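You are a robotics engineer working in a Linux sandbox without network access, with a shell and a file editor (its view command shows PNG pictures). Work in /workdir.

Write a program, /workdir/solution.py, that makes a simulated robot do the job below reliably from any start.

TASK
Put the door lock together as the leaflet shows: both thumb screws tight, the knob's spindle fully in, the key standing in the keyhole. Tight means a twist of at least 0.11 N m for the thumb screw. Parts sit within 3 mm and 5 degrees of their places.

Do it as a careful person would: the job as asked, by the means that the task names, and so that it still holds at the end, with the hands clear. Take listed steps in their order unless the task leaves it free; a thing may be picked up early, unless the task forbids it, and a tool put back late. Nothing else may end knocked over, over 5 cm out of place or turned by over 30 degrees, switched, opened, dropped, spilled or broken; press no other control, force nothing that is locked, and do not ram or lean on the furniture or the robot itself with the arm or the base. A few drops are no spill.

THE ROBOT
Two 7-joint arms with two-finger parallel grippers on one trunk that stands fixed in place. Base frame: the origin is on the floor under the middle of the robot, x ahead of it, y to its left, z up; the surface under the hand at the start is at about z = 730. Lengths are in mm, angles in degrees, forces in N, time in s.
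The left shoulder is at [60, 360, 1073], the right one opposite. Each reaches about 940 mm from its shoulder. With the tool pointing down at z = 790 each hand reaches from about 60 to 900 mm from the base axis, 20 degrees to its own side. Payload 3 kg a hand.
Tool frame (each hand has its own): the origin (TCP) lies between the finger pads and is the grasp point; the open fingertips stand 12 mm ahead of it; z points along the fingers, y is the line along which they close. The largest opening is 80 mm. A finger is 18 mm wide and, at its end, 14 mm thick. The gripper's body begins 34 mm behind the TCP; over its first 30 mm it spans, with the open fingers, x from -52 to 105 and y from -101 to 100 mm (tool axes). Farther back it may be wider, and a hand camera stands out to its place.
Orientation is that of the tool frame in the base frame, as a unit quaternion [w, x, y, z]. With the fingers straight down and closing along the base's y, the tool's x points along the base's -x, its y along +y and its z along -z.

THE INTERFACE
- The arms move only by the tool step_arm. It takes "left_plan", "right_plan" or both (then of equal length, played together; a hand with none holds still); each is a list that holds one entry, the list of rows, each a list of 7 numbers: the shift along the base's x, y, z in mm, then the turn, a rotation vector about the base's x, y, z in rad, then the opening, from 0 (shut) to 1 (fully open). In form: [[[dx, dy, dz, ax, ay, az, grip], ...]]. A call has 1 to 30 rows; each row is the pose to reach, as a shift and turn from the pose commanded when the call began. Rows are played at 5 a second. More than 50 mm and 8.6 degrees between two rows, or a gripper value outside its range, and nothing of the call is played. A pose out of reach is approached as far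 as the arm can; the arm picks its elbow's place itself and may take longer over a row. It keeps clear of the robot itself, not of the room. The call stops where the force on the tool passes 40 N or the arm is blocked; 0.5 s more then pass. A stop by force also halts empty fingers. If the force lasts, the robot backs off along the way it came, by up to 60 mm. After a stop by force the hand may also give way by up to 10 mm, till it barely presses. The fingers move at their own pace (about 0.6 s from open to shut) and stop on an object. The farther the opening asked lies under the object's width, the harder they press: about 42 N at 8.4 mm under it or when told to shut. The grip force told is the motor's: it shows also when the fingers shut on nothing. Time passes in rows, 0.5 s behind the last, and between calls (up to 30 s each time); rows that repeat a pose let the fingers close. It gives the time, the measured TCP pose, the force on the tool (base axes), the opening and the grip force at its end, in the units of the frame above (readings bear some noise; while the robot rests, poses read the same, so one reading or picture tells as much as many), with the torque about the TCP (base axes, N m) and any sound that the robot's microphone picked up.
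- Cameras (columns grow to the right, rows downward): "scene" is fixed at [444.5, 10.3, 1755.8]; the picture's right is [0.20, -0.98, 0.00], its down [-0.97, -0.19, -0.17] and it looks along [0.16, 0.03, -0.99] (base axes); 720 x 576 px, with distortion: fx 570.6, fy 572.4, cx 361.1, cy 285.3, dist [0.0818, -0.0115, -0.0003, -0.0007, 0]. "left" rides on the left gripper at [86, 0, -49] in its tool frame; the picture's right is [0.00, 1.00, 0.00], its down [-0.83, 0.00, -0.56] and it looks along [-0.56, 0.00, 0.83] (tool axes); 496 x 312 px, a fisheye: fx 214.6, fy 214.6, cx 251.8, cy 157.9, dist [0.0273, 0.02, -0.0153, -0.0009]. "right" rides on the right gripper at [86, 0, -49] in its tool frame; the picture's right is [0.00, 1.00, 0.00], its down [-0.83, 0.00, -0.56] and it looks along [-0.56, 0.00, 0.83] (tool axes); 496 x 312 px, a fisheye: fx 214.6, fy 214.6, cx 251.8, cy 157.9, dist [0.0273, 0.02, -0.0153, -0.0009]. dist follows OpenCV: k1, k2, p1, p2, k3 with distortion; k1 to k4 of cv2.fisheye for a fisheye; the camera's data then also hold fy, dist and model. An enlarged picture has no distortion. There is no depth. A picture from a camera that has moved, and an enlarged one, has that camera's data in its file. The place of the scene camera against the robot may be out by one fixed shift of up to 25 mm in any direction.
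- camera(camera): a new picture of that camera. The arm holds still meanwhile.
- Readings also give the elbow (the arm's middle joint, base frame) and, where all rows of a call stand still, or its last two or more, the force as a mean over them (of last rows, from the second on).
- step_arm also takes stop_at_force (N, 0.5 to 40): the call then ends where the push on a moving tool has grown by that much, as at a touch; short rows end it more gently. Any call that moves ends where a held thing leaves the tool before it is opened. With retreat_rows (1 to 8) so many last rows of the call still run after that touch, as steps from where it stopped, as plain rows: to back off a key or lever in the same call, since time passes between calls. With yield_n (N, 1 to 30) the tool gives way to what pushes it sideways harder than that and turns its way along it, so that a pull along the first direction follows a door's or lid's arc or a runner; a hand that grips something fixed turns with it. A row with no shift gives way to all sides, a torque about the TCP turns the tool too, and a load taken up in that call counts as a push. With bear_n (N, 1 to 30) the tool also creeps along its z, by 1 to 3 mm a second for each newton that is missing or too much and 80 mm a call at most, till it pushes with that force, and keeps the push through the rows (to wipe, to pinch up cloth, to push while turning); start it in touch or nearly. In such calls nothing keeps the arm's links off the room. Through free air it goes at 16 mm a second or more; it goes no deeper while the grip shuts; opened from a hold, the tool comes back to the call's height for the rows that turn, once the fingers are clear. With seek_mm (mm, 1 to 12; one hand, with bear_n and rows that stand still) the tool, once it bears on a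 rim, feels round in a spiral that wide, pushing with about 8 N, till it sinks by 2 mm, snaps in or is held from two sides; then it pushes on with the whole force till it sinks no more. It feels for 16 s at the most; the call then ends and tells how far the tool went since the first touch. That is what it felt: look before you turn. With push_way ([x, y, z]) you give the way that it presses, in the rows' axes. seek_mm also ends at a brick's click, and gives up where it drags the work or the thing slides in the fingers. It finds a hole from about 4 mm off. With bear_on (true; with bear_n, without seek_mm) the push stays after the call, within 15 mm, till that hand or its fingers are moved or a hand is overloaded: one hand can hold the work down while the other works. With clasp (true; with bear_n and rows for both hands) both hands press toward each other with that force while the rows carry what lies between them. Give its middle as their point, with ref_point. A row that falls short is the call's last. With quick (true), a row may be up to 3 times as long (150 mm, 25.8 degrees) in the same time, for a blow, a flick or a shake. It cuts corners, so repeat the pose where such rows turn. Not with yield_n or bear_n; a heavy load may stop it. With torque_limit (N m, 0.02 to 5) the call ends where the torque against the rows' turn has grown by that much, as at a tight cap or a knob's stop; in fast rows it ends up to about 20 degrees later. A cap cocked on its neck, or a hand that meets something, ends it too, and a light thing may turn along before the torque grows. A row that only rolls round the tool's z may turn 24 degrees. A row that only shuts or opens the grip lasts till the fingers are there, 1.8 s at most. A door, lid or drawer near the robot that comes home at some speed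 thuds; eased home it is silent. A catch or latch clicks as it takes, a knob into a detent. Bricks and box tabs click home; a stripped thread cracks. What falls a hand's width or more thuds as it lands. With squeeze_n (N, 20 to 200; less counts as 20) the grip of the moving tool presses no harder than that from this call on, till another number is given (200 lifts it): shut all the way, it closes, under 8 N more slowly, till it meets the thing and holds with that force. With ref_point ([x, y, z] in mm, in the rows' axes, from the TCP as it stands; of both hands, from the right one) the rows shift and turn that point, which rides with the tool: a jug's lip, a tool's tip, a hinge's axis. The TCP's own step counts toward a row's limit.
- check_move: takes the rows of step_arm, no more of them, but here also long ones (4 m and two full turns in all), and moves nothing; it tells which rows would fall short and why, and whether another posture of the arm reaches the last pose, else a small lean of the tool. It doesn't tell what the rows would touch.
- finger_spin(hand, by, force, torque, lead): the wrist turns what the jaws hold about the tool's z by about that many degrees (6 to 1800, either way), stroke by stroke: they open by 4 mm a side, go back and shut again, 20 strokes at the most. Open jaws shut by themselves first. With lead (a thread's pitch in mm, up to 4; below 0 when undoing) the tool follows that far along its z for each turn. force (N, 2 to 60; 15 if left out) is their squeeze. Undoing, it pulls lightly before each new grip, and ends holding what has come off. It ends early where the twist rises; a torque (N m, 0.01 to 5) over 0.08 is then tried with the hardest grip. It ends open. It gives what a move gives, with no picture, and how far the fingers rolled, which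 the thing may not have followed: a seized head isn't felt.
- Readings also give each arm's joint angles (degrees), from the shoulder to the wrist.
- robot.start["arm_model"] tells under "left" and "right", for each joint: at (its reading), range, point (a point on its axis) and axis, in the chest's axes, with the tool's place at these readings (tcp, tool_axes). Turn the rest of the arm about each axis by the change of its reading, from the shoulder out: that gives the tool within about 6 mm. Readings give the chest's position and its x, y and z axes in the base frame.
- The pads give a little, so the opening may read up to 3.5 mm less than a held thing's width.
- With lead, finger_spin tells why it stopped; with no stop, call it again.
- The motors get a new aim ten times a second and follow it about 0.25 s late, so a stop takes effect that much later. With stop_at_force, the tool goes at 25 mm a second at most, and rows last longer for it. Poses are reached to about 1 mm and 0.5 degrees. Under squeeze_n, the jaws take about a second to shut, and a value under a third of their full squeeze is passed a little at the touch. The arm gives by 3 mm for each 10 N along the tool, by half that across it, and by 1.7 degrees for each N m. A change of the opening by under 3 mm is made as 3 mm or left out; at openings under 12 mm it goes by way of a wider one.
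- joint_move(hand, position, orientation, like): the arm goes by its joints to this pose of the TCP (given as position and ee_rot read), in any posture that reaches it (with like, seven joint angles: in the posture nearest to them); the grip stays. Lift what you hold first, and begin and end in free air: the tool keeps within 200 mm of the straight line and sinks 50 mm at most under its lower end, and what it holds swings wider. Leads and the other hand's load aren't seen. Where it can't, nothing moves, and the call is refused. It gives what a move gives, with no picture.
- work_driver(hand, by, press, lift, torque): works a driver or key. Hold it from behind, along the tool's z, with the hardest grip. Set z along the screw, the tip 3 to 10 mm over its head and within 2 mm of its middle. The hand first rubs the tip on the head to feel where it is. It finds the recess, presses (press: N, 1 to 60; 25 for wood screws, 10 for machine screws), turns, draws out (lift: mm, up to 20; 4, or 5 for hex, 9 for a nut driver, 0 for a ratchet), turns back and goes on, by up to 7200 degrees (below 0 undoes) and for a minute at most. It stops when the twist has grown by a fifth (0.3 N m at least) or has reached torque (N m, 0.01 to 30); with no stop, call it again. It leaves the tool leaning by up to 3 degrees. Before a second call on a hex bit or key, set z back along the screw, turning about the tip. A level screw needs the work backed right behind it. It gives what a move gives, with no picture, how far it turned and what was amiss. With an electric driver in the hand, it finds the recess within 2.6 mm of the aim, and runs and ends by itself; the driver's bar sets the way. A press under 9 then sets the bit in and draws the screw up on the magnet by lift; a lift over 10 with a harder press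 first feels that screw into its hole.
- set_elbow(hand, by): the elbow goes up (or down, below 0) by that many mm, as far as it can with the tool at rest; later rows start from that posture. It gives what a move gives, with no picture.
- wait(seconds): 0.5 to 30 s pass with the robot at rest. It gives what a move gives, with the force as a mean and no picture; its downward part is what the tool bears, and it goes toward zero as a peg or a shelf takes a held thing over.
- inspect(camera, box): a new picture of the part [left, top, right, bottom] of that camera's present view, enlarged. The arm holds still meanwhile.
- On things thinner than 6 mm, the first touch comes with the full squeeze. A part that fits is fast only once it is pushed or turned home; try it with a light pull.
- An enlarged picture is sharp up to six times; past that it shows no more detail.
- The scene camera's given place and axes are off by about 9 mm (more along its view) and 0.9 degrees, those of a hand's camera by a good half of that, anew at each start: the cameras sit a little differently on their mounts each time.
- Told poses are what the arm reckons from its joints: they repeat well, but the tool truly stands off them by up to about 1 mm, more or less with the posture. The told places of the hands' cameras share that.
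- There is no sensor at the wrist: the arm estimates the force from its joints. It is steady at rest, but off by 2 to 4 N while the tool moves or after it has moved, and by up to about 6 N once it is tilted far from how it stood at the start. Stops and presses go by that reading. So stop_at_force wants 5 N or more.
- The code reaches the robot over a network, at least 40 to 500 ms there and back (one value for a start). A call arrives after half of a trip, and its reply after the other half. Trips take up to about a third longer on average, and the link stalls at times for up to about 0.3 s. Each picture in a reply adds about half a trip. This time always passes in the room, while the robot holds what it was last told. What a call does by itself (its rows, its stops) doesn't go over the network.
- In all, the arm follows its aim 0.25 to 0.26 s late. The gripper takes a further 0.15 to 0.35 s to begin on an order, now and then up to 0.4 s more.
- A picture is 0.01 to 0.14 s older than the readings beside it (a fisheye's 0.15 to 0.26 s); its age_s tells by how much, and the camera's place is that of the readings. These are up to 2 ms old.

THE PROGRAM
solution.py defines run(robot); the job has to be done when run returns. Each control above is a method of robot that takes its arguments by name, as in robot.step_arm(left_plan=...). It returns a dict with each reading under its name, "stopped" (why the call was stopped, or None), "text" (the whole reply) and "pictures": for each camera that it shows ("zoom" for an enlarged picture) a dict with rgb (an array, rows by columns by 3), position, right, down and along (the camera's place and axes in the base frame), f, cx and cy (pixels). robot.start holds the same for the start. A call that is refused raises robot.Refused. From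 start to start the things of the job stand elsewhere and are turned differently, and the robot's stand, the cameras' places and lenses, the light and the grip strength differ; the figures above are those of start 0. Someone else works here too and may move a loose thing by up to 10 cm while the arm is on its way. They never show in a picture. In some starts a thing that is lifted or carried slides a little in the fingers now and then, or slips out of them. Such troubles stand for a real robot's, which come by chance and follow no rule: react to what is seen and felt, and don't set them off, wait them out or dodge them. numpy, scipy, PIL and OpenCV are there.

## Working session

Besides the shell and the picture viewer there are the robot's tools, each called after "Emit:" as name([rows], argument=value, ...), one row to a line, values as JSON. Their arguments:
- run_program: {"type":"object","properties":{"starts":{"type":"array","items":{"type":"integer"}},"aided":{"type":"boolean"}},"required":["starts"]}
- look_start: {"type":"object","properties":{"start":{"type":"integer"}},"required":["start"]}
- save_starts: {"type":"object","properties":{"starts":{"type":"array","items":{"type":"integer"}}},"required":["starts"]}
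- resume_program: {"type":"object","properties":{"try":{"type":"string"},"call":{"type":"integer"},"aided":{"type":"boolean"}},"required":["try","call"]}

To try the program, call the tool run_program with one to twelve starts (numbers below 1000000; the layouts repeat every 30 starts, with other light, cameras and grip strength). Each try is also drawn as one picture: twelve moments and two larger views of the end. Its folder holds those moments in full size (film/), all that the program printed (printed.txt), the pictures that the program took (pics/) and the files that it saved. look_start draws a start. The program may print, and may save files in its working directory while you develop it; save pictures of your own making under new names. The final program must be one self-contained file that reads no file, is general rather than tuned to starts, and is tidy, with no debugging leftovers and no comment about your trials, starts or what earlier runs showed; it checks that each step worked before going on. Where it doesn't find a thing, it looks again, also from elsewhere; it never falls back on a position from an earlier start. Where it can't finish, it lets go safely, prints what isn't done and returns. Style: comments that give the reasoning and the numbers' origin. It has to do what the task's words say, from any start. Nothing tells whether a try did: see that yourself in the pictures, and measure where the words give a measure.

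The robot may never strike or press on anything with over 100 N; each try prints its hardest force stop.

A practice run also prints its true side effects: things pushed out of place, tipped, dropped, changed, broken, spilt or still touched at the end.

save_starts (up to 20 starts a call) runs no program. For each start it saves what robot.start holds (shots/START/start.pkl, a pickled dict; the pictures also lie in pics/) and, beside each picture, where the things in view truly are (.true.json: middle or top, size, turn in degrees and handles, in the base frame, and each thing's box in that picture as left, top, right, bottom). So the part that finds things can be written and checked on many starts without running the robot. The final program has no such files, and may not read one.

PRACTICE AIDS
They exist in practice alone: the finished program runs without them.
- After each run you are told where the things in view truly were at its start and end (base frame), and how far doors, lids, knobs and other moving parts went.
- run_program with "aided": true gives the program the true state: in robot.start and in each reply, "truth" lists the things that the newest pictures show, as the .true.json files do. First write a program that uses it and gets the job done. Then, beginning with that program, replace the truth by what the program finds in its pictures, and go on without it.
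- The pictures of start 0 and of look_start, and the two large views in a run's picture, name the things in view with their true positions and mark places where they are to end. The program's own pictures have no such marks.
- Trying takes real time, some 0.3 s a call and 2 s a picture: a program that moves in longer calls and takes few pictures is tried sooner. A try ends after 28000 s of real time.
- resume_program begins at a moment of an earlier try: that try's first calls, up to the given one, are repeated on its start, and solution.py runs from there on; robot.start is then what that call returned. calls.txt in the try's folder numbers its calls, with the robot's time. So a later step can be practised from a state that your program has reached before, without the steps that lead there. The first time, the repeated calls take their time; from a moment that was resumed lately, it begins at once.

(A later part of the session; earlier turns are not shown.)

View /workdir/out/a.png

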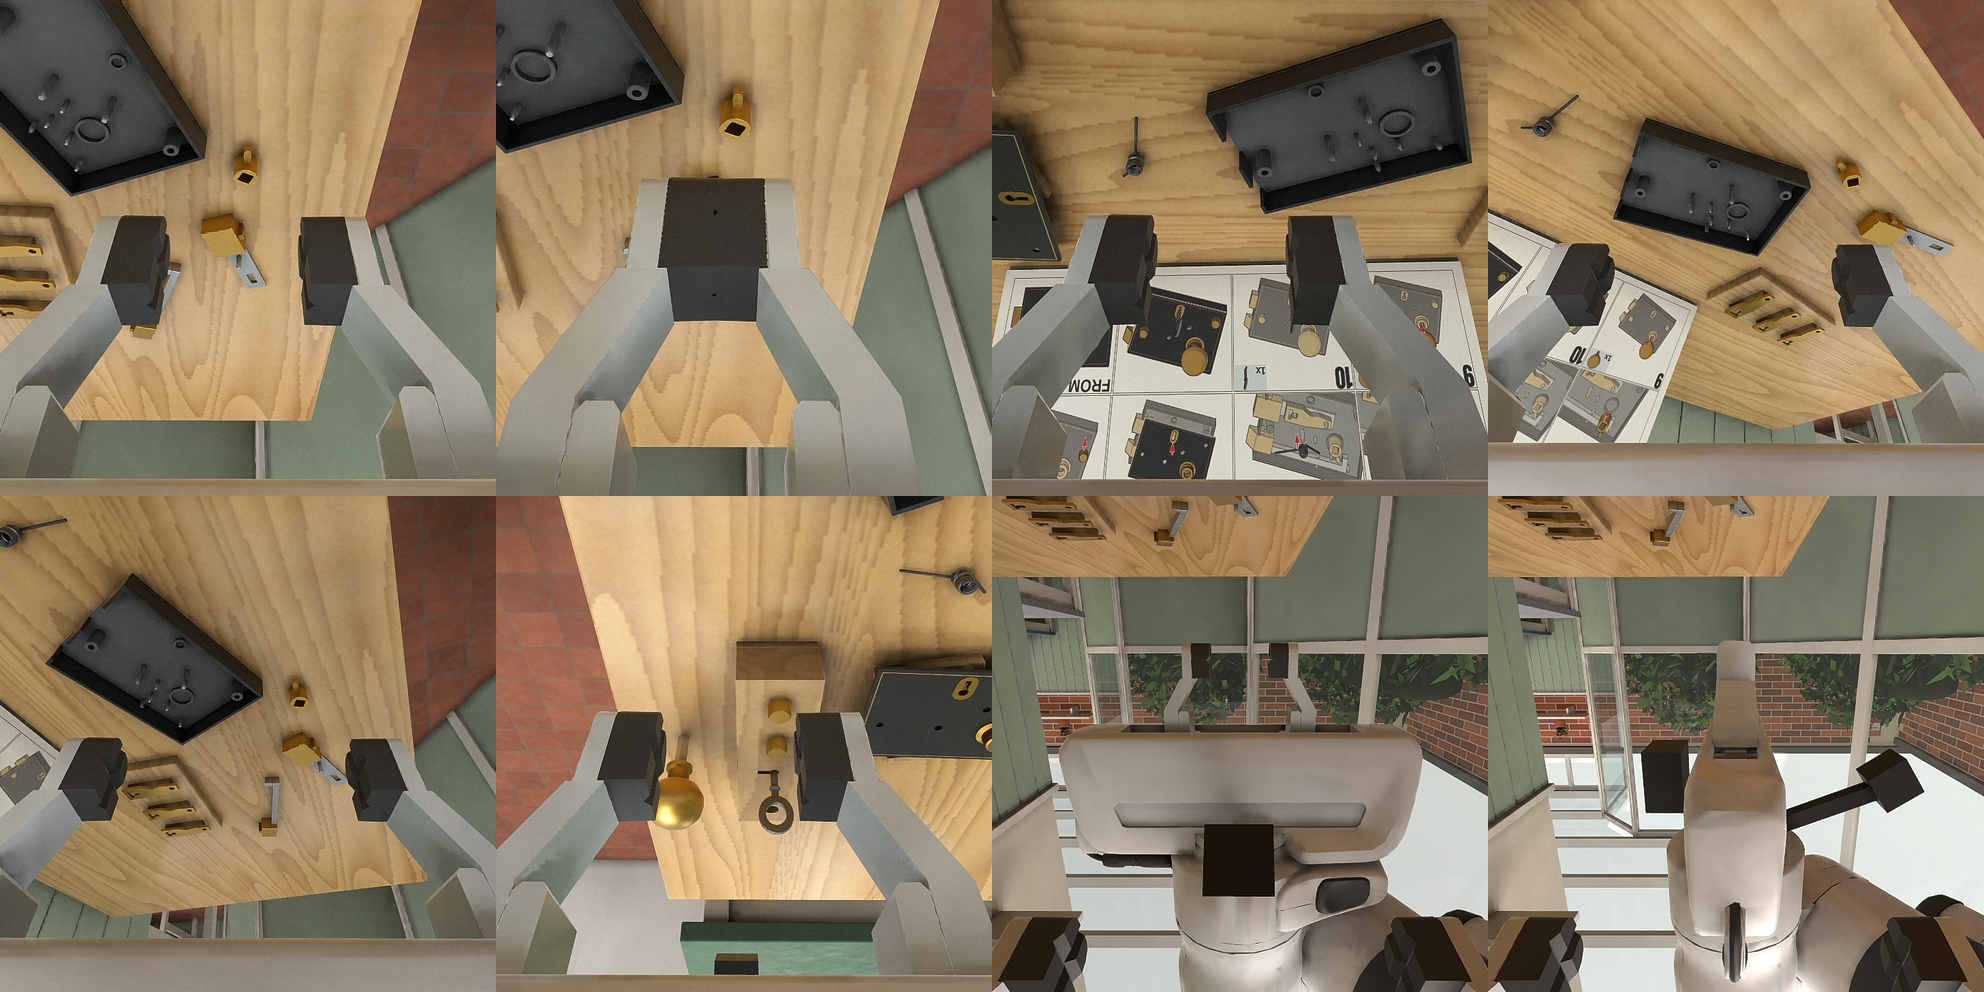

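```bash
cd /workdir && ls dev runs && cat dev/p1_geom.py
```

```text
dev:
base.py
cal
devcal.py
dv.py
e1.py
e2.py
e3.py
e4.py
e5.py
e5b.py
e6.py
fing0.pkl
fitm.py
he0.pkl
lib.py
mk.sh
montage.py
old_view.py
orbit0.pkl
p1_geom.py
p2_view.py
p3_models.py
st.pkl
survey0.pkl

runs:
002_start1
004_start17
005_start0
006_start0
007_start0
008_start0
009_start0
010_start0
011_start1
011_start10
011_start11
011_start12
011_start2
011_start3
011_start4
011_start5
011_start6
011_start7
011_start8
011_start9
012_start13
012_start14
012_start15
012_start16
012_start17
012_start18
012_start19
012_start20
012_start21
013_start22
013_start23
013_start24
013_start25
013_start26
013_start27
013_start28
013_start29
import math

import cv2
import numpy as np
from scipy.ndimage import distance_transform_edt
from scipy.optimize import least_squares
from scipy.spatial.transform import Rotation

# ----------------------------------------------------------------------------
# Rigid poses: 4 x 4 matrices, lengths in mm, angles in degrees.
# ----------------------------------------------------------------------------


def pose(x=0.0, y=0.0, z=0.0, yaw=0.0, pitch=0.0, roll=0.0):
    T = np.eye(4)
    T[:3, :3] = Rotation.from_euler("ZYX", [yaw, pitch, roll], degrees=True).as_matrix()
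    T[:3, 3] = x, y, z
    return T


def nudge(v):
    """The pose of a shift v[:3] and a rotation vector v[3:]."""
    T = np.eye(4)
    T[:3, :3] = cv2.Rodrigues(np.radians(np.asarray(v[3:], float)))[0]
    T[:3, 3] = v[:3]
    return T


def twist(T):
    """The inverse of nudge."""
    return np.r_[T[:3, 3], Rotation.from_matrix(T[:3, :3]).as_rotvec(degrees=True)]


def inv(T):
    out = np.eye(4)
    out[:3, :3] = T[:3, :3].T
    out[:3, 3] = -T[:3, :3].T @ T[:3, 3]
    return out


def apply(T, points):
    return np.asarray(points, float) @ T[:3, :3].T + T[:3, 3]


def norm(v):
    return float(np.linalg.norm(v))


def wrap(angle, period=360.0):
    return (angle + period / 2) % period - period / 2


def yaw_of(T):
    return math.degrees(math.atan2(T[1, 0] - T[0, 1], T[0, 0] + T[1, 1]))


def gap(A, B, points):
    """How far the points of a thing move at most between poses A and B."""
    return float(np.linalg.norm(apply(A, points) - apply(B, points), axis=1).max())


def tilt_of(T):
    return math.degrees(math.acos(min(1.0, max(-1.0, T[2, 2]))))


# ----------------------------------------------------------------------------
# Solids with flat faces. A solid is a list of faces, a face a list of loops.
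# ----------------------------------------------------------------------------


def circle(r, x=0.0, y=0.0, n=20):
    a = np.arange(n) * 2 * np.pi / n
    return np.c_[x + r * np.cos(a), y + r * np.sin(a)]


def rect(x0, x1, y0, y1):
    return np.array([[x0, y0], [x1, y0], [x1, y1], [x0, y1]], float)


def loft(levels, holes=()):
    """The solid through (outline, z) levels from below; holes are given the same way."""
    faces, bottom, top = [], [], []
    for k, stack in enumerate([levels, *holes]):
        rings = [np.c_[np.asarray(line, float), np.full(len(line), z)] for line, z in stack]
        counterclockwise = cv2.contourArea(np.float32(rings[0][:, :2]), True) > 0
        if counterclockwise != (k == 0):
            rings = [ring[::-1] for ring in rings]
        for a, b in zip(rings, rings[1:]):
            faces += [[np.array([a[i - 1], a[i], b[i], b[i - 1]])] for i in range(len(a))]
        bottom.append(rings[0][::-1])
        top.append(rings[-1])
    return faces + [bottom, top]


def prism(outline, z0, z1, *holes):
    return loft([(outline, z0), (outline, z1)], [[(h, z0), (h, z1)] for h in holes])


def box(x0, x1, y0, y1, z0, z1):
    return prism(rect(x0, x1, y0, y1), z0, z1)


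def lathe(profile, x=0.0, y=0.0, bore=0.0, n=20):
    """The solid of revolution of (radius, z) points, with a bore of that radius."""
    hole = [[(circle(bore, x, y, n), profile[i][1]) for i in (0, -1)]] if bore else []
    return loft([(circle(r, x, y, n), z) for r, z in profile], hole)


def rod(a, b, r):
    run = np.subtract(b, a)
    T = pose(*a, yaw=math.degrees(math.atan2(run[1], run[0])), pitch=90)
    return placed(T, lathe([(r, 0), (r, norm(run))], n=12))


def placed(T, solid):
    return [[apply(T, loop) for loop in face] for face in solid]


class Shape:
    """Solids joined into one thing, sorted by their look: brass, grey (iron, steel, paper) or wood."""

    def __init__(self, brass=(), grey=(), wood=()):
        self.faces, sides, owner, normals, edges, pairs = [], [], [], [], [], []
        for look, solid in [(k, solid) for k, group in enumerate((brass, grey, wood)) for solid in group]:
            unpaired = {}
            for face in solid:
                number = len(normals)
                self.faces.append((face, look))
                area = np.cross(face[0], np.roll(face[0], -1, 0)).sum(0)
                normals.append(area / (norm(area) + 1e-12))
                for loop in face:
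                    for a, b in zip(loop, np.roll(loop, -1, 0)):
                        sides.append((a, b))
                        owner.append(number)
                        other = unpaired.pop((b.tobytes(), a.tobytes()), None)
                        if other is None:
                            unpaired[a.tobytes(), b.tobytes()] = number
                        else:
                            edges.append((a, b))
                            pairs.append((other, number))
        self.sides, self.owner = np.array(sides), np.array(owner)
        self.normals, self.edges, self.pairs = np.array(normals), np.array(edges), np.array(pairs)
        first = np.unique(self.owner, return_index=True)[1]
        self.offsets = (self.sides[first, 0] * self.normals).sum(1)
        # Facets of round faces meet at 30 degrees or less and draw no line.
        self.sharp = (self.normals[self.pairs[:, 0]] * self.normals[self.pairs[:, 1]]).sum(1) < 0.82
        self.points = np.unique(self.sides[:, 0].round(2), axis=0)
        self.middle = (self.points.min(0) + self.points.max(0)) / 2
        self.radius = float(np.linalg.norm(self.points - self.middle, axis=1).max())

    def relief(self, T, cell, border=8):
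        """This shape at T from above: the first cell's number, and each cell's height and look (-1: none)."""
        ends = apply(T, self.points)[:, :2]
        first = np.floor((ends.min(0) - border) / cell).astype(int)
        size = np.ceil((ends.max(0) + border) / cell).astype(int) - first + 1
        heights, looks = np.full(size[::-1], -1e3, np.float32), np.full(size[::-1], -1, np.int8)
        for (face, look), normal in zip(self.faces, self.normals @ T[:3, :3].T):
            if normal[2] > 0.02:
                loops = [apply(T, loop) for loop in face]
                cells = [loop[:, :2] / cell - first for loop in loops]
                low, high = np.floor(cells[0].min(0)).astype(int), np.ceil(cells[0].max(0)).astype(int) + 1
                mask = np.zeros((high - low)[::-1], np.uint8)
                cv2.fillPoly(mask, [np.int32(np.rint((c - low) * 16)) for c in cells], 1, shift=4)
                x, y = ((np.arange(low[k], high[k]) + first[k]) * cell for k in (0, 1))
                z = (normal @ loops[0][0] - normal[0] * x - normal[1] * y[:, None]) / normal[2]
                z = np.clip(z, loops[0][:, 2].min(), loops[0][:, 2].max())
                window = np.s_[low[1]:high[1], low[0]:high[0]]
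                above = (mask > 0) & (z > heights[window])
                heights[window][above], looks[window][above] = z[above], look
        return first, heights, looks

    def facing(self, eye):
        return self.normals @ eye > self.offsets

    def hides(self, eye, points):
        """Which of the points lie behind this shape, seen from eye (all in its own frame)."""
        hidden = np.zeros(len(points), bool)
        keep = self.facing(eye)[self.owner]
        if not len(points) or not keep.any():
            return hidden
        faces, first = np.unique(self.owner[keep], return_index=True)
        rays = points - eye
        # Crossing counts in a picture plane that is square to the line of sight.
        along = (self.middle - eye) / norm(self.middle - eye)
        right = np.cross(along, [0.36, 0.48, 0.8])
        axes = np.array([right, np.cross(along, right), along]).T
        ends, seen = (self.sides[keep] - eye) @ axes, rays @ axes
        ends = np.float32(ends[..., :2] / np.maximum(ends[..., 2:], 1.0))
        near = np.flatnonzero(seen[:, 2] > 1.0)
        uv = np.float32(seen[near, :2] / seen[near, 2:])
        inside = ((uv > ends.min((0, 1))) & (uv < ends.max((0, 1)))).all(1)
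        near, uv = near[inside], uv[inside]
        if not len(near):
            return hidden
        (u0, v0), (u1, v1), u, v = ends[:, 0].T, ends[:, 1].T, uv[:, :1], uv[:, 1:]
        crosses = ((v0 > v) != (v1 > v)) & (((u1 - u0) * (v - v0) > (u - u0) * (v1 - v0)) == (v1 > v0))
        covered = np.logical_xor.reduceat(crosses, first, axis=1)
        behind = points[near] @ self.normals[faces].T < self.offsets[faces] - 0.15
        hidden[near] = (covered & behind).any(1)
        return hidden

    def outline(self, eye, step):
        """Edge numbers and places along them, every step mm on the lines that eye would see."""
        front = self.facing(eye)[self.pairs]
        drawn = np.flatnonzero((front[:, 0] != front[:, 1]) | (self.sharp & front.any(1)))
        run = self.edges[drawn, 1] - self.edges[drawn, 0]
        sight = self.edges[drawn].mean(1) - eye
        length = np.linalg.norm(np.cross(run, sight), axis=1) / np.linalg.norm(sight, axis=1)
        total = np.cumsum(length)
        marks = np.arange(step / 2, total[-1], step)
        k = np.searchsorted(total, marks)
        return drawn[k], np.clip(1 - (total[k] - marks) / length[k], 0.02, 0.98)

    def at(self, edge, t):
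        """Points and directions for what outline gave."""
        run = self.edges[edge, 1] - self.edges[edge, 0]
        return self.edges[edge, 0] + run * t[:, None], run / np.linalg.norm(run, axis=1, keepdims=True)
```

```bash
cd /workdir && cat dev/p2_view.py
```

```text
# ----------------------------------------------------------------------------
# Seeing. The parts are shiny and mirror the table, so their colour says
# little; they are found and measured by laying their edges on the pictures'.
# ----------------------------------------------------------------------------

# The hand camera in the tool frame, from the robot's data sheet.
MOUNT = np.eye(4)
MOUNT[:3, :3] = Rotation.from_matrix([[0, -0.8268, -0.5625], [1, 0, 0], [0, -0.5625, 0.8268]]).as_matrix()
MOUNT[:3, 3] = 86, 0, -48.7
BINS = 8  # edge directions that are told apart when searching


def edge_maps(tone, level):
    """Per edge direction, how much each pixel looks like such an edge (0 to 1); level is a half-sure slope."""
    gx, gy = (cv2.Sobel(tone, cv2.CV_32F, *order, scale=1 / 8) for order in ((1, 0), (0, 1)))
    add = np.ones((1, 3), np.float32)
    xx, yy, xy = (cv2.transform(product, add) for product in (gx * gx, gy * gy, gx * gy))
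    angles = np.arange(BINS) * 2 * np.pi / BINS
    scale = 1 / (xx + yy + level ** 2)
    c, s = (xx - yy) * scale, 2 * xy * scale
    return np.array([np.maximum(math.cos(a) * c + math.sin(a) * s, 0) for a in angles])


def tolerant(maps, radius):
    """Edge maps that forgive a miss by radius pixels, but still like a hit best."""
    disc = cv2.getStructuringElement(cv2.MORPH_ELLIPSE, (2 * radius + 1,) * 2)
    return np.array([cv2.blur(cv2.dilate(m, disc), (radius | 1,) * 2) for m in maps])


def hues(tone):
    """Red over blue and red over green, which do not change with the brightness."""
    logs = np.log(np.maximum(np.exp(tone) - 17, 1))
    return logs[..., :1] - logs[..., :0:-1]


def direction_bin(normal):
    return np.rint(np.arctan2(normal[..., 1], normal[..., 0]) * BINS / np.pi).astype(int) % BINS


class View:
    """An enlarged (pinhole) picture of a hand camera."""

    def __init__(self, picture, arm):
        self.rgb, self.f, self.arm = picture["rgb"], picture["f"], arm
        self.centre = np.array([picture["cx"], picture["cy"]], float)
        self.told = np.eye(4)
        axes = np.array([picture["right"], picture["down"], picture["along"]], float).T
        self.told[:3, :3] = Rotation.from_matrix(axes).as_matrix()
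        self.told[:3, 3] = picture["position"]
        self.tool = self.told @ inv(MOUNT)
        self.blockers = []  # (shape, pose) of the fingers and of what they held
        # Logarithms make an edge on black iron count like one on bright brass.
        self.tone = cv2.GaussianBlur(np.log(np.float32(self.rgb) + 25), (0, 0), 0.7)
        self.maps = {}

    @property
    def camera(self):
        return self.told @ self.arm.mounting

    def pixels(self, points):
        """Where points of the camera's frame show."""
        return self.f * points[..., :2] / np.maximum(points[..., 2:], 1.0) + self.centre

    def shows(self, uv, margin=4):
        return ((uv > margin) & (uv < np.array(self.rgb.shape[1::-1]) - 1 - margin)).all(-1)

    def lines(self, T, points, directions):
        """Camera coordinates, pixels and picture normals of edge points of a thing at T."""
        seen = inv(self.camera) @ T
        local = apply(seen, points)
        uv = self.pixels(local)
        run = self.pixels(local + 0.1 * directions @ seen[:3, :3].T) - uv
        run /= np.linalg.norm(run, axis=1, keepdims=True) + 1e-9
        return local, uv, np.c_[-run[:, 1], run[:, 0]]

    def samples(self, shape, T, others=(), spacing=4.0):
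        """Points and directions, some pixels apart, on those edges of shape at T that show here."""
        camera = self.camera
        middle = apply(inv(camera) @ T, shape.middle)
        step = spacing * max(middle[2], 40.0) / self.f
        points, directions = shape.at(*shape.outline((inv(T) @ camera)[:3, 3], step))
        world = apply(T, points)
        local = apply(inv(camera), world)
        keep = np.flatnonzero(self.shows(self.pixels(local)) & (local[:, 2] > 10))
        for other, where in [(shape, T), *others, *self.blockers]:
            if other is not shape or where is T:
                back = inv(where)
                keep = keep[~other.hides(apply(back, camera[:3, 3]), apply(back, world[keep]))]
        return points[keep], directions[keep]

    def nearest_edges(self, uv, normal, reach):
        """The picture's edge next to each sample: its offset in pixels, and how sure it is."""
        offsets = np.arange(-reach - 2, reach + 3, dtype=np.float32)
        run = np.c_[normal[:, 1], -normal[:, 0]]
        profile = 0
        for side in (-1.5, 0, 1.5):
            grid = np.float32((uv + side * run)[:, None] + offsets[None, :, None] * normal[:, None])
            profile = profile + cv2.remap(self.tone, grid, None, cv2.INTER_LINEAR,
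                                          borderMode=cv2.BORDER_REPLICATE) / 3
        slope = np.linalg.norm(profile[:, 2:] - profile[:, :-2], axis=2) / 2
        left, mid, right = slope[:, :-2], slope[:, 1:-1], slope[:, 2:]
        offsets = offsets[2:-2] + 0.5 * (left - right) / np.minimum(left - 2 * mid + right, -1e-6)
        # Grain and wood figure stay under about 0.03 per pixel; real edges saturate the weight.
        sure = np.where((mid >= left) & (mid > right), mid ** 2 / (mid ** 2 + 0.04 ** 2), 0)
        best = np.argmax(sure * np.sqrt(mid) / (1 + (offsets / (0.5 * reach)) ** 2), axis=1)
        rows = np.arange(len(uv))
        return np.clip(offsets[rows, best], -reach, reach), sure[rows, best]

    def response(self, radius):
        """Tolerant edge maps at half size; radius is in pixels of the full picture."""
        radius = int(np.clip(round(radius / 2), 1, 8))
        if not self.maps:
            self.maps[0] = edge_maps(self.tone, 0.06)[:, :496, :496].reshape(BINS, 248, 2, 248, 2).max((2, 4))
        if radius not in self.maps:
            self.maps[radius] = np.uint8(255 * tolerant(self.maps[0], radius))
        return self.maps[radius]


class Fit:
    """A measured pose. support is the share of the expected edges that the pictures show."""

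    def __init__(self, T, support, information, count):
        self.T, self.support, self.information, self.count = T, support, information, count


def refine(shape, T, views, spread, frame, start=np.zeros(6), others=(), reaches=(1.6, 1.0, 0.6, 0.45)):
    """Least squares on the edges. The pose is T moved by a twist in frame, whose standard
    deviations beforehand are spread; each round looks for edges within its reach (mm)."""
    local, v = inv(frame) @ T, np.array(start, float)
    prior = np.diag(1 / np.square(spread))
    samples = [view.samples(shape, frame @ nudge(v) @ local, others) for view in views]
    used = [(view, s) for view, s in zip(views, samples) if len(s[0]) >= 12]
    count = sum(len(s[0]) for _, s in used)
    information, support = np.zeros((6, 6)), 0.0
    for reach in reaches:
        T = frame @ nudge(v) @ local
        information, pull, support = np.zeros((6, 6)), np.zeros(6), 0.0
        for view, (points, directions) in used:
            seen, uv, normal = view.lines(T, points, directions)
            pixel = seen[:, 2] / view.f  # mm per pixel
            span = int(np.clip(round(reach / pixel.mean()), 2, 24))
            offset, sure = view.nearest_edges(uv, normal, span)
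            across = np.c_[normal, -(normal * seen[:, :2]).sum(1) / seen[:, 2]]
            across = across @ (inv(view.camera) @ frame)[:3, :3]
            J = np.c_[across, np.radians(np.cross(apply(inv(frame) @ T, points) - v[:3], across))]
            # However many samples a picture gives, the shapes are good to about 0.05 mm only.
            variance = (0.05 ** 2 + (0.1 * pixel.mean()) ** 2) * max(len(points), 100)
            weight = sure / (1 + (offset / max(0.7, 0.3 * span)) ** 2) ** 2 / variance
            information += J.T @ (J * weight[:, None])
            pull += J.T @ (weight * offset * pixel)
            support += (sure * np.exp(-(offset / np.maximum(0.4 / pixel, 1.0)) ** 2)).sum() / count
        v += np.linalg.solve(information + prior, pull - prior @ v)
    return Fit(frame @ nudge(v) @ local, support, information, count)


def likely_twists(shape, T, views, spread, frame, others, count):
    """The twists within two spreads that lay the edges best, by a random search that narrows down."""
    local = inv(frame) @ T
    tables = []
    for view in views:
        points, directions = view.samples(shape, T, others, 6.0)
        if len(points) >= 8:
            pick = np.unique(np.linspace(0, len(points) - 1, max(60, 240 // len(views))).astype(int))
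            seen, _, normal = view.lines(T, points[pick], directions[pick])
            tables.append((view, np.float32(apply(local, points[pick])), direction_bin(normal), seen[:, 2].mean()))
    if not tables:
        return [np.zeros(6)]
    rng = np.random.default_rng(1)
    twists = np.r_[np.zeros((1, 6)), rng.uniform(-2, 2, (1500, 6)) * spread]
    arm = np.r_[np.ones(3), np.full(3, np.radians(np.linalg.norm(apply(local, shape.points), axis=1).max()))]
    slack = max(0.3 * (spread * arm).max(), 0.6)
    for scatter in (0.35, 0.2, 0.1, 0):
        turns = Rotation.from_rotvec(twists[:, 3:], degrees=True).as_matrix()
        score = 0
        for view, points, bins, depth in tables:
            seen = inv(view.camera) @ frame
            moved = np.float32(seen[:3, :3] @ turns) @ points.T + np.float32(apply(seen, twists[:, :3]))[..., None]
            uv = moved[:, :2] * np.float32(view.f / 2) / np.maximum(moved[:, 2:], 1) + np.float32(view.centre / 2)[:, None]
            uv = np.clip(uv, 0, 247).astype(np.int32)
            score = score + view.response(slack * view.f / depth)[bins, uv[:, 1], uv[:, 0]].sum(1, dtype=float)
        twists = twists[np.argsort(-score * (1 - 0.004 * np.square(twists / spread).sum(1)))[:40]]
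        if scatter:
            twists = np.r_[twists, np.repeat(twists, 14, 0) + rng.normal(0, scatter, (560, 6)) * spread]
            slack = max(0.6 * slack, 0.5)
    chosen = []
    for v in twists:
        if all(np.abs((v - other) * arm).max() > 1.5 for other in chosen):
            chosen.append(v)
    return chosen[:count]


def measure(shape, T, views, spread, others=(), frame=None, tries=2):
    """The pose near T that the views support best. spread tells how far off T may be
    (mm along and degrees about the axes of frame: level, through the thing's middle, if left out)."""
    frame = pose(*apply(T, shape.middle)) if frame is None else frame
    spread = np.array(spread, float)
    starts = likely_twists(shape, T, views, spread, frame, others, tries)
    return max((refine(shape, T, views, spread, frame, v, others) for v in starts), key=lambda fit: fit.support)


class Chart:
    """Views from above, laid over each other at any height, to search an area for a shape."""

    CELL = 2  # mm
    PAD = 128  # cells around the area, so that a shape may stick out of it

    def __init__(self, views, table, area):
        self.views, self.table, self.levels = views, table, {}
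        self.origin = np.array([area[0], area[2]], float)
        self.size = np.array([area[1] - area[0], area[3] - area[2]], int) // self.CELL
        self.allowed = np.ones(self.size[::-1], bool)

    def rectified(self, view, height):
        """(first cell, tone at 1 mm a pixel, mask) of the level plane at that height."""
        camera = view.camera
        corners = (np.array([[0, 0], [495, 0], [0, 495], [495, 495]]) - view.centre) / view.f
        rays = np.c_[corners, np.ones(4)] @ camera[:3, :3].T
        ground = camera[:2, 3] + rays[:, :2] * (camera[2, 3] - self.table - height) / np.maximum(-rays[:, 2:], 0.1)
        first, last = (np.clip((ends - self.origin) // self.CELL, 0, self.size).astype(int)
                       for ends in (ground.min(0), ground.max(0)))
        if (last - first).min() < 4:
            return None
        seen = inv(camera) @ pose(*(self.origin + first * self.CELL), self.table + height)
        H = np.array([[view.f, 0, view.centre[0]], [0, view.f, view.centre[1]], [0, 0, 1]]) @ seen[:3, [0, 1, 3]]
        size, flags = tuple((last - first) * self.CELL), cv2.INTER_LINEAR | cv2.WARP_INVERSE_MAP
        mask = np.pad(np.ones((488, 488), np.float32), 4)
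        for shape, where in view.blockers:
            outline = view.pixels(apply(inv(camera) @ where, shape.points))
            cv2.fillConvexPoly(mask, cv2.convexHull(np.int32(np.clip(outline, -5000, 5000))), 0)
        mask = cv2.warpPerspective(cv2.erode(mask, np.ones((5, 5))), H, size, flags=flags)
        return first, cv2.warpPerspective(view.tone, H, size, flags=flags, borderMode=cv2.BORDER_REPLICATE), mask

    def level(self, height, slack=1):
        """Maps of that height, averaged over the views so that only what lies there agrees:
        edges by direction, then how much each cell looks like brass, like grey and like wood."""
        if (height, slack) not in self.levels:
            total = np.zeros((BINS + 3, *self.size[::-1]), np.float32)
            seen = np.zeros(self.size[::-1], np.float32)
            for view in self.views:
                found = self.rectified(view, height)
                if found:
                    (i, j), tone, mask = found
                    # Against the table's wood, brass is richer in red over blue and grey things are poorer.
                    warm, red = np.moveaxis(hues(tone) - view.arm.wood, -1, 0)
                    brass, grey = np.clip(warm / 0.15 - 0.4, 0, 1), np.clip(-warm / 0.2 - 0.6, 0, 1)
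                    looks = np.array([brass, grey, (1 - brass - grey) * (red < 0.12)])
                    maps = np.r_[tolerant(edge_maps(tone, 0.1), slack), looks][:, ::self.CELL, ::self.CELL]
                    mask = mask[::self.CELL, ::self.CELL]
                    total[:, j:j + mask.shape[0], i:i + mask.shape[1]] += maps * mask
                    seen[j:j + mask.shape[0], i:i + mask.shape[1]] += mask
            total /= np.maximum(seen, 0.5)
            # A place with edges of every direction speaks less for any one of them.
            total[:BINS] = np.maximum(total[:BINS] - 0.3 * np.roll(total[:BINS], BINS // 2, 0), 0)
            self.levels[height, slack] = np.pad(np.int16(127 * total), ((0, 0), *[(self.PAD, self.PAD)] * 2))
        return self.levels[height, slack]

    @staticmethod
    def template(shape, lying):
        """Points, and for each its edge's direction or its look, of shape as seen from above:
        on its edges, on its faces, and just outside it (where its look should end)."""
        def some(rows, count):
            rows = rows[rows[:, 2] < 90]
            return rows[np.linspace(0, len(rows) - 1, count).astype(int)]

        eye = apply(inv(lying), [0.3, 0.2, 3000])
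        points, directions = shape.at(*shape.outline(eye, 1.0))
        edges = np.c_[apply(lying, points), directions @ lying[:3, :3].T][~shape.hides(eye, points)]
        first, heights, looks = shape.relief(lying, 1.0)
        distance, nearest = distance_transform_edt(looks < 0, return_indices=True)
        y, x = np.indices(looks.shape)
        cells = np.stack([x + first[0], y + first[1], heights[tuple(nearest)], looks[tuple(nearest)]], -1)
        order = np.random.default_rng(1).permutation
        faces = np.vstack([order(cells[looks == k])[:200] for k in np.unique(looks[looks >= 0])])
        return some(edges, 72), some(faces, 36), some(order(cells[(distance > 3.5) & (distance < 7)]), 36)

    def candidates(self, shape, rest, count, slack=1, turn=360):
        """(score, pose) of the places where shape, lying as rest says, matches best."""
        lying = pose(*-apply(rest, shape.middle)[:2]) @ rest
        edges, faces, around = self.template(shape, lying)
        wooden = faces[0, 3] == 2  # wood on wood: there is no change of look around it
        points = np.r_[edges[:, :3], faces[:, :3], around[:0 if wooden else None, :3]]
        levels = [self.level(2 + 4 * int(z // 4), slack) for z in np.maximum(points[:, 2], 0)]
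        looks = BINS + np.r_[faces[:, 3], around[:, 3]].astype(int)
        w, h = self.size
        best, yaws = np.zeros((h, w), np.int16), np.zeros((h, w), np.float32)
        step = math.degrees((1.5 + slack) / np.linalg.norm(points[:, :2], axis=1).max())
        for yaw in np.arange(0, turn, min(step, 10)):
            cells = np.rint(apply(pose(yaw=yaw), points)[:, :2] / self.CELL).astype(int) + self.PAD
            kinds = np.r_[direction_bin(apply(pose(yaw=yaw + 90), edges[:, 3:])), looks]
            total = np.zeros((h, w), np.int16)
            for n, (maps, k, (i, j)) in enumerate(zip(levels, kinds, cells)):
                (np.add if n < len(edges) + len(faces) else np.subtract)(total, maps[k, j:j + h, i:i + w], out=total)
            yaws[total > best] = yaw
            np.maximum(best, total, out=best)
        best *= self.allowed
        found = []
        for _ in range(count):
            j, i = np.unravel_index(best.argmax(), best.shape)
            x, y = self.origin + self.CELL * np.array([i, j])
            found.append((best[j, i] / 127 / (len(edges) + len(faces)), pose(x, y, self.table, yaws[j, i]) @ lying))
            cv2.circle(best, (int(i), int(j)), 4 + int(shape.radius / 12), 0, -1)
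        return found
```

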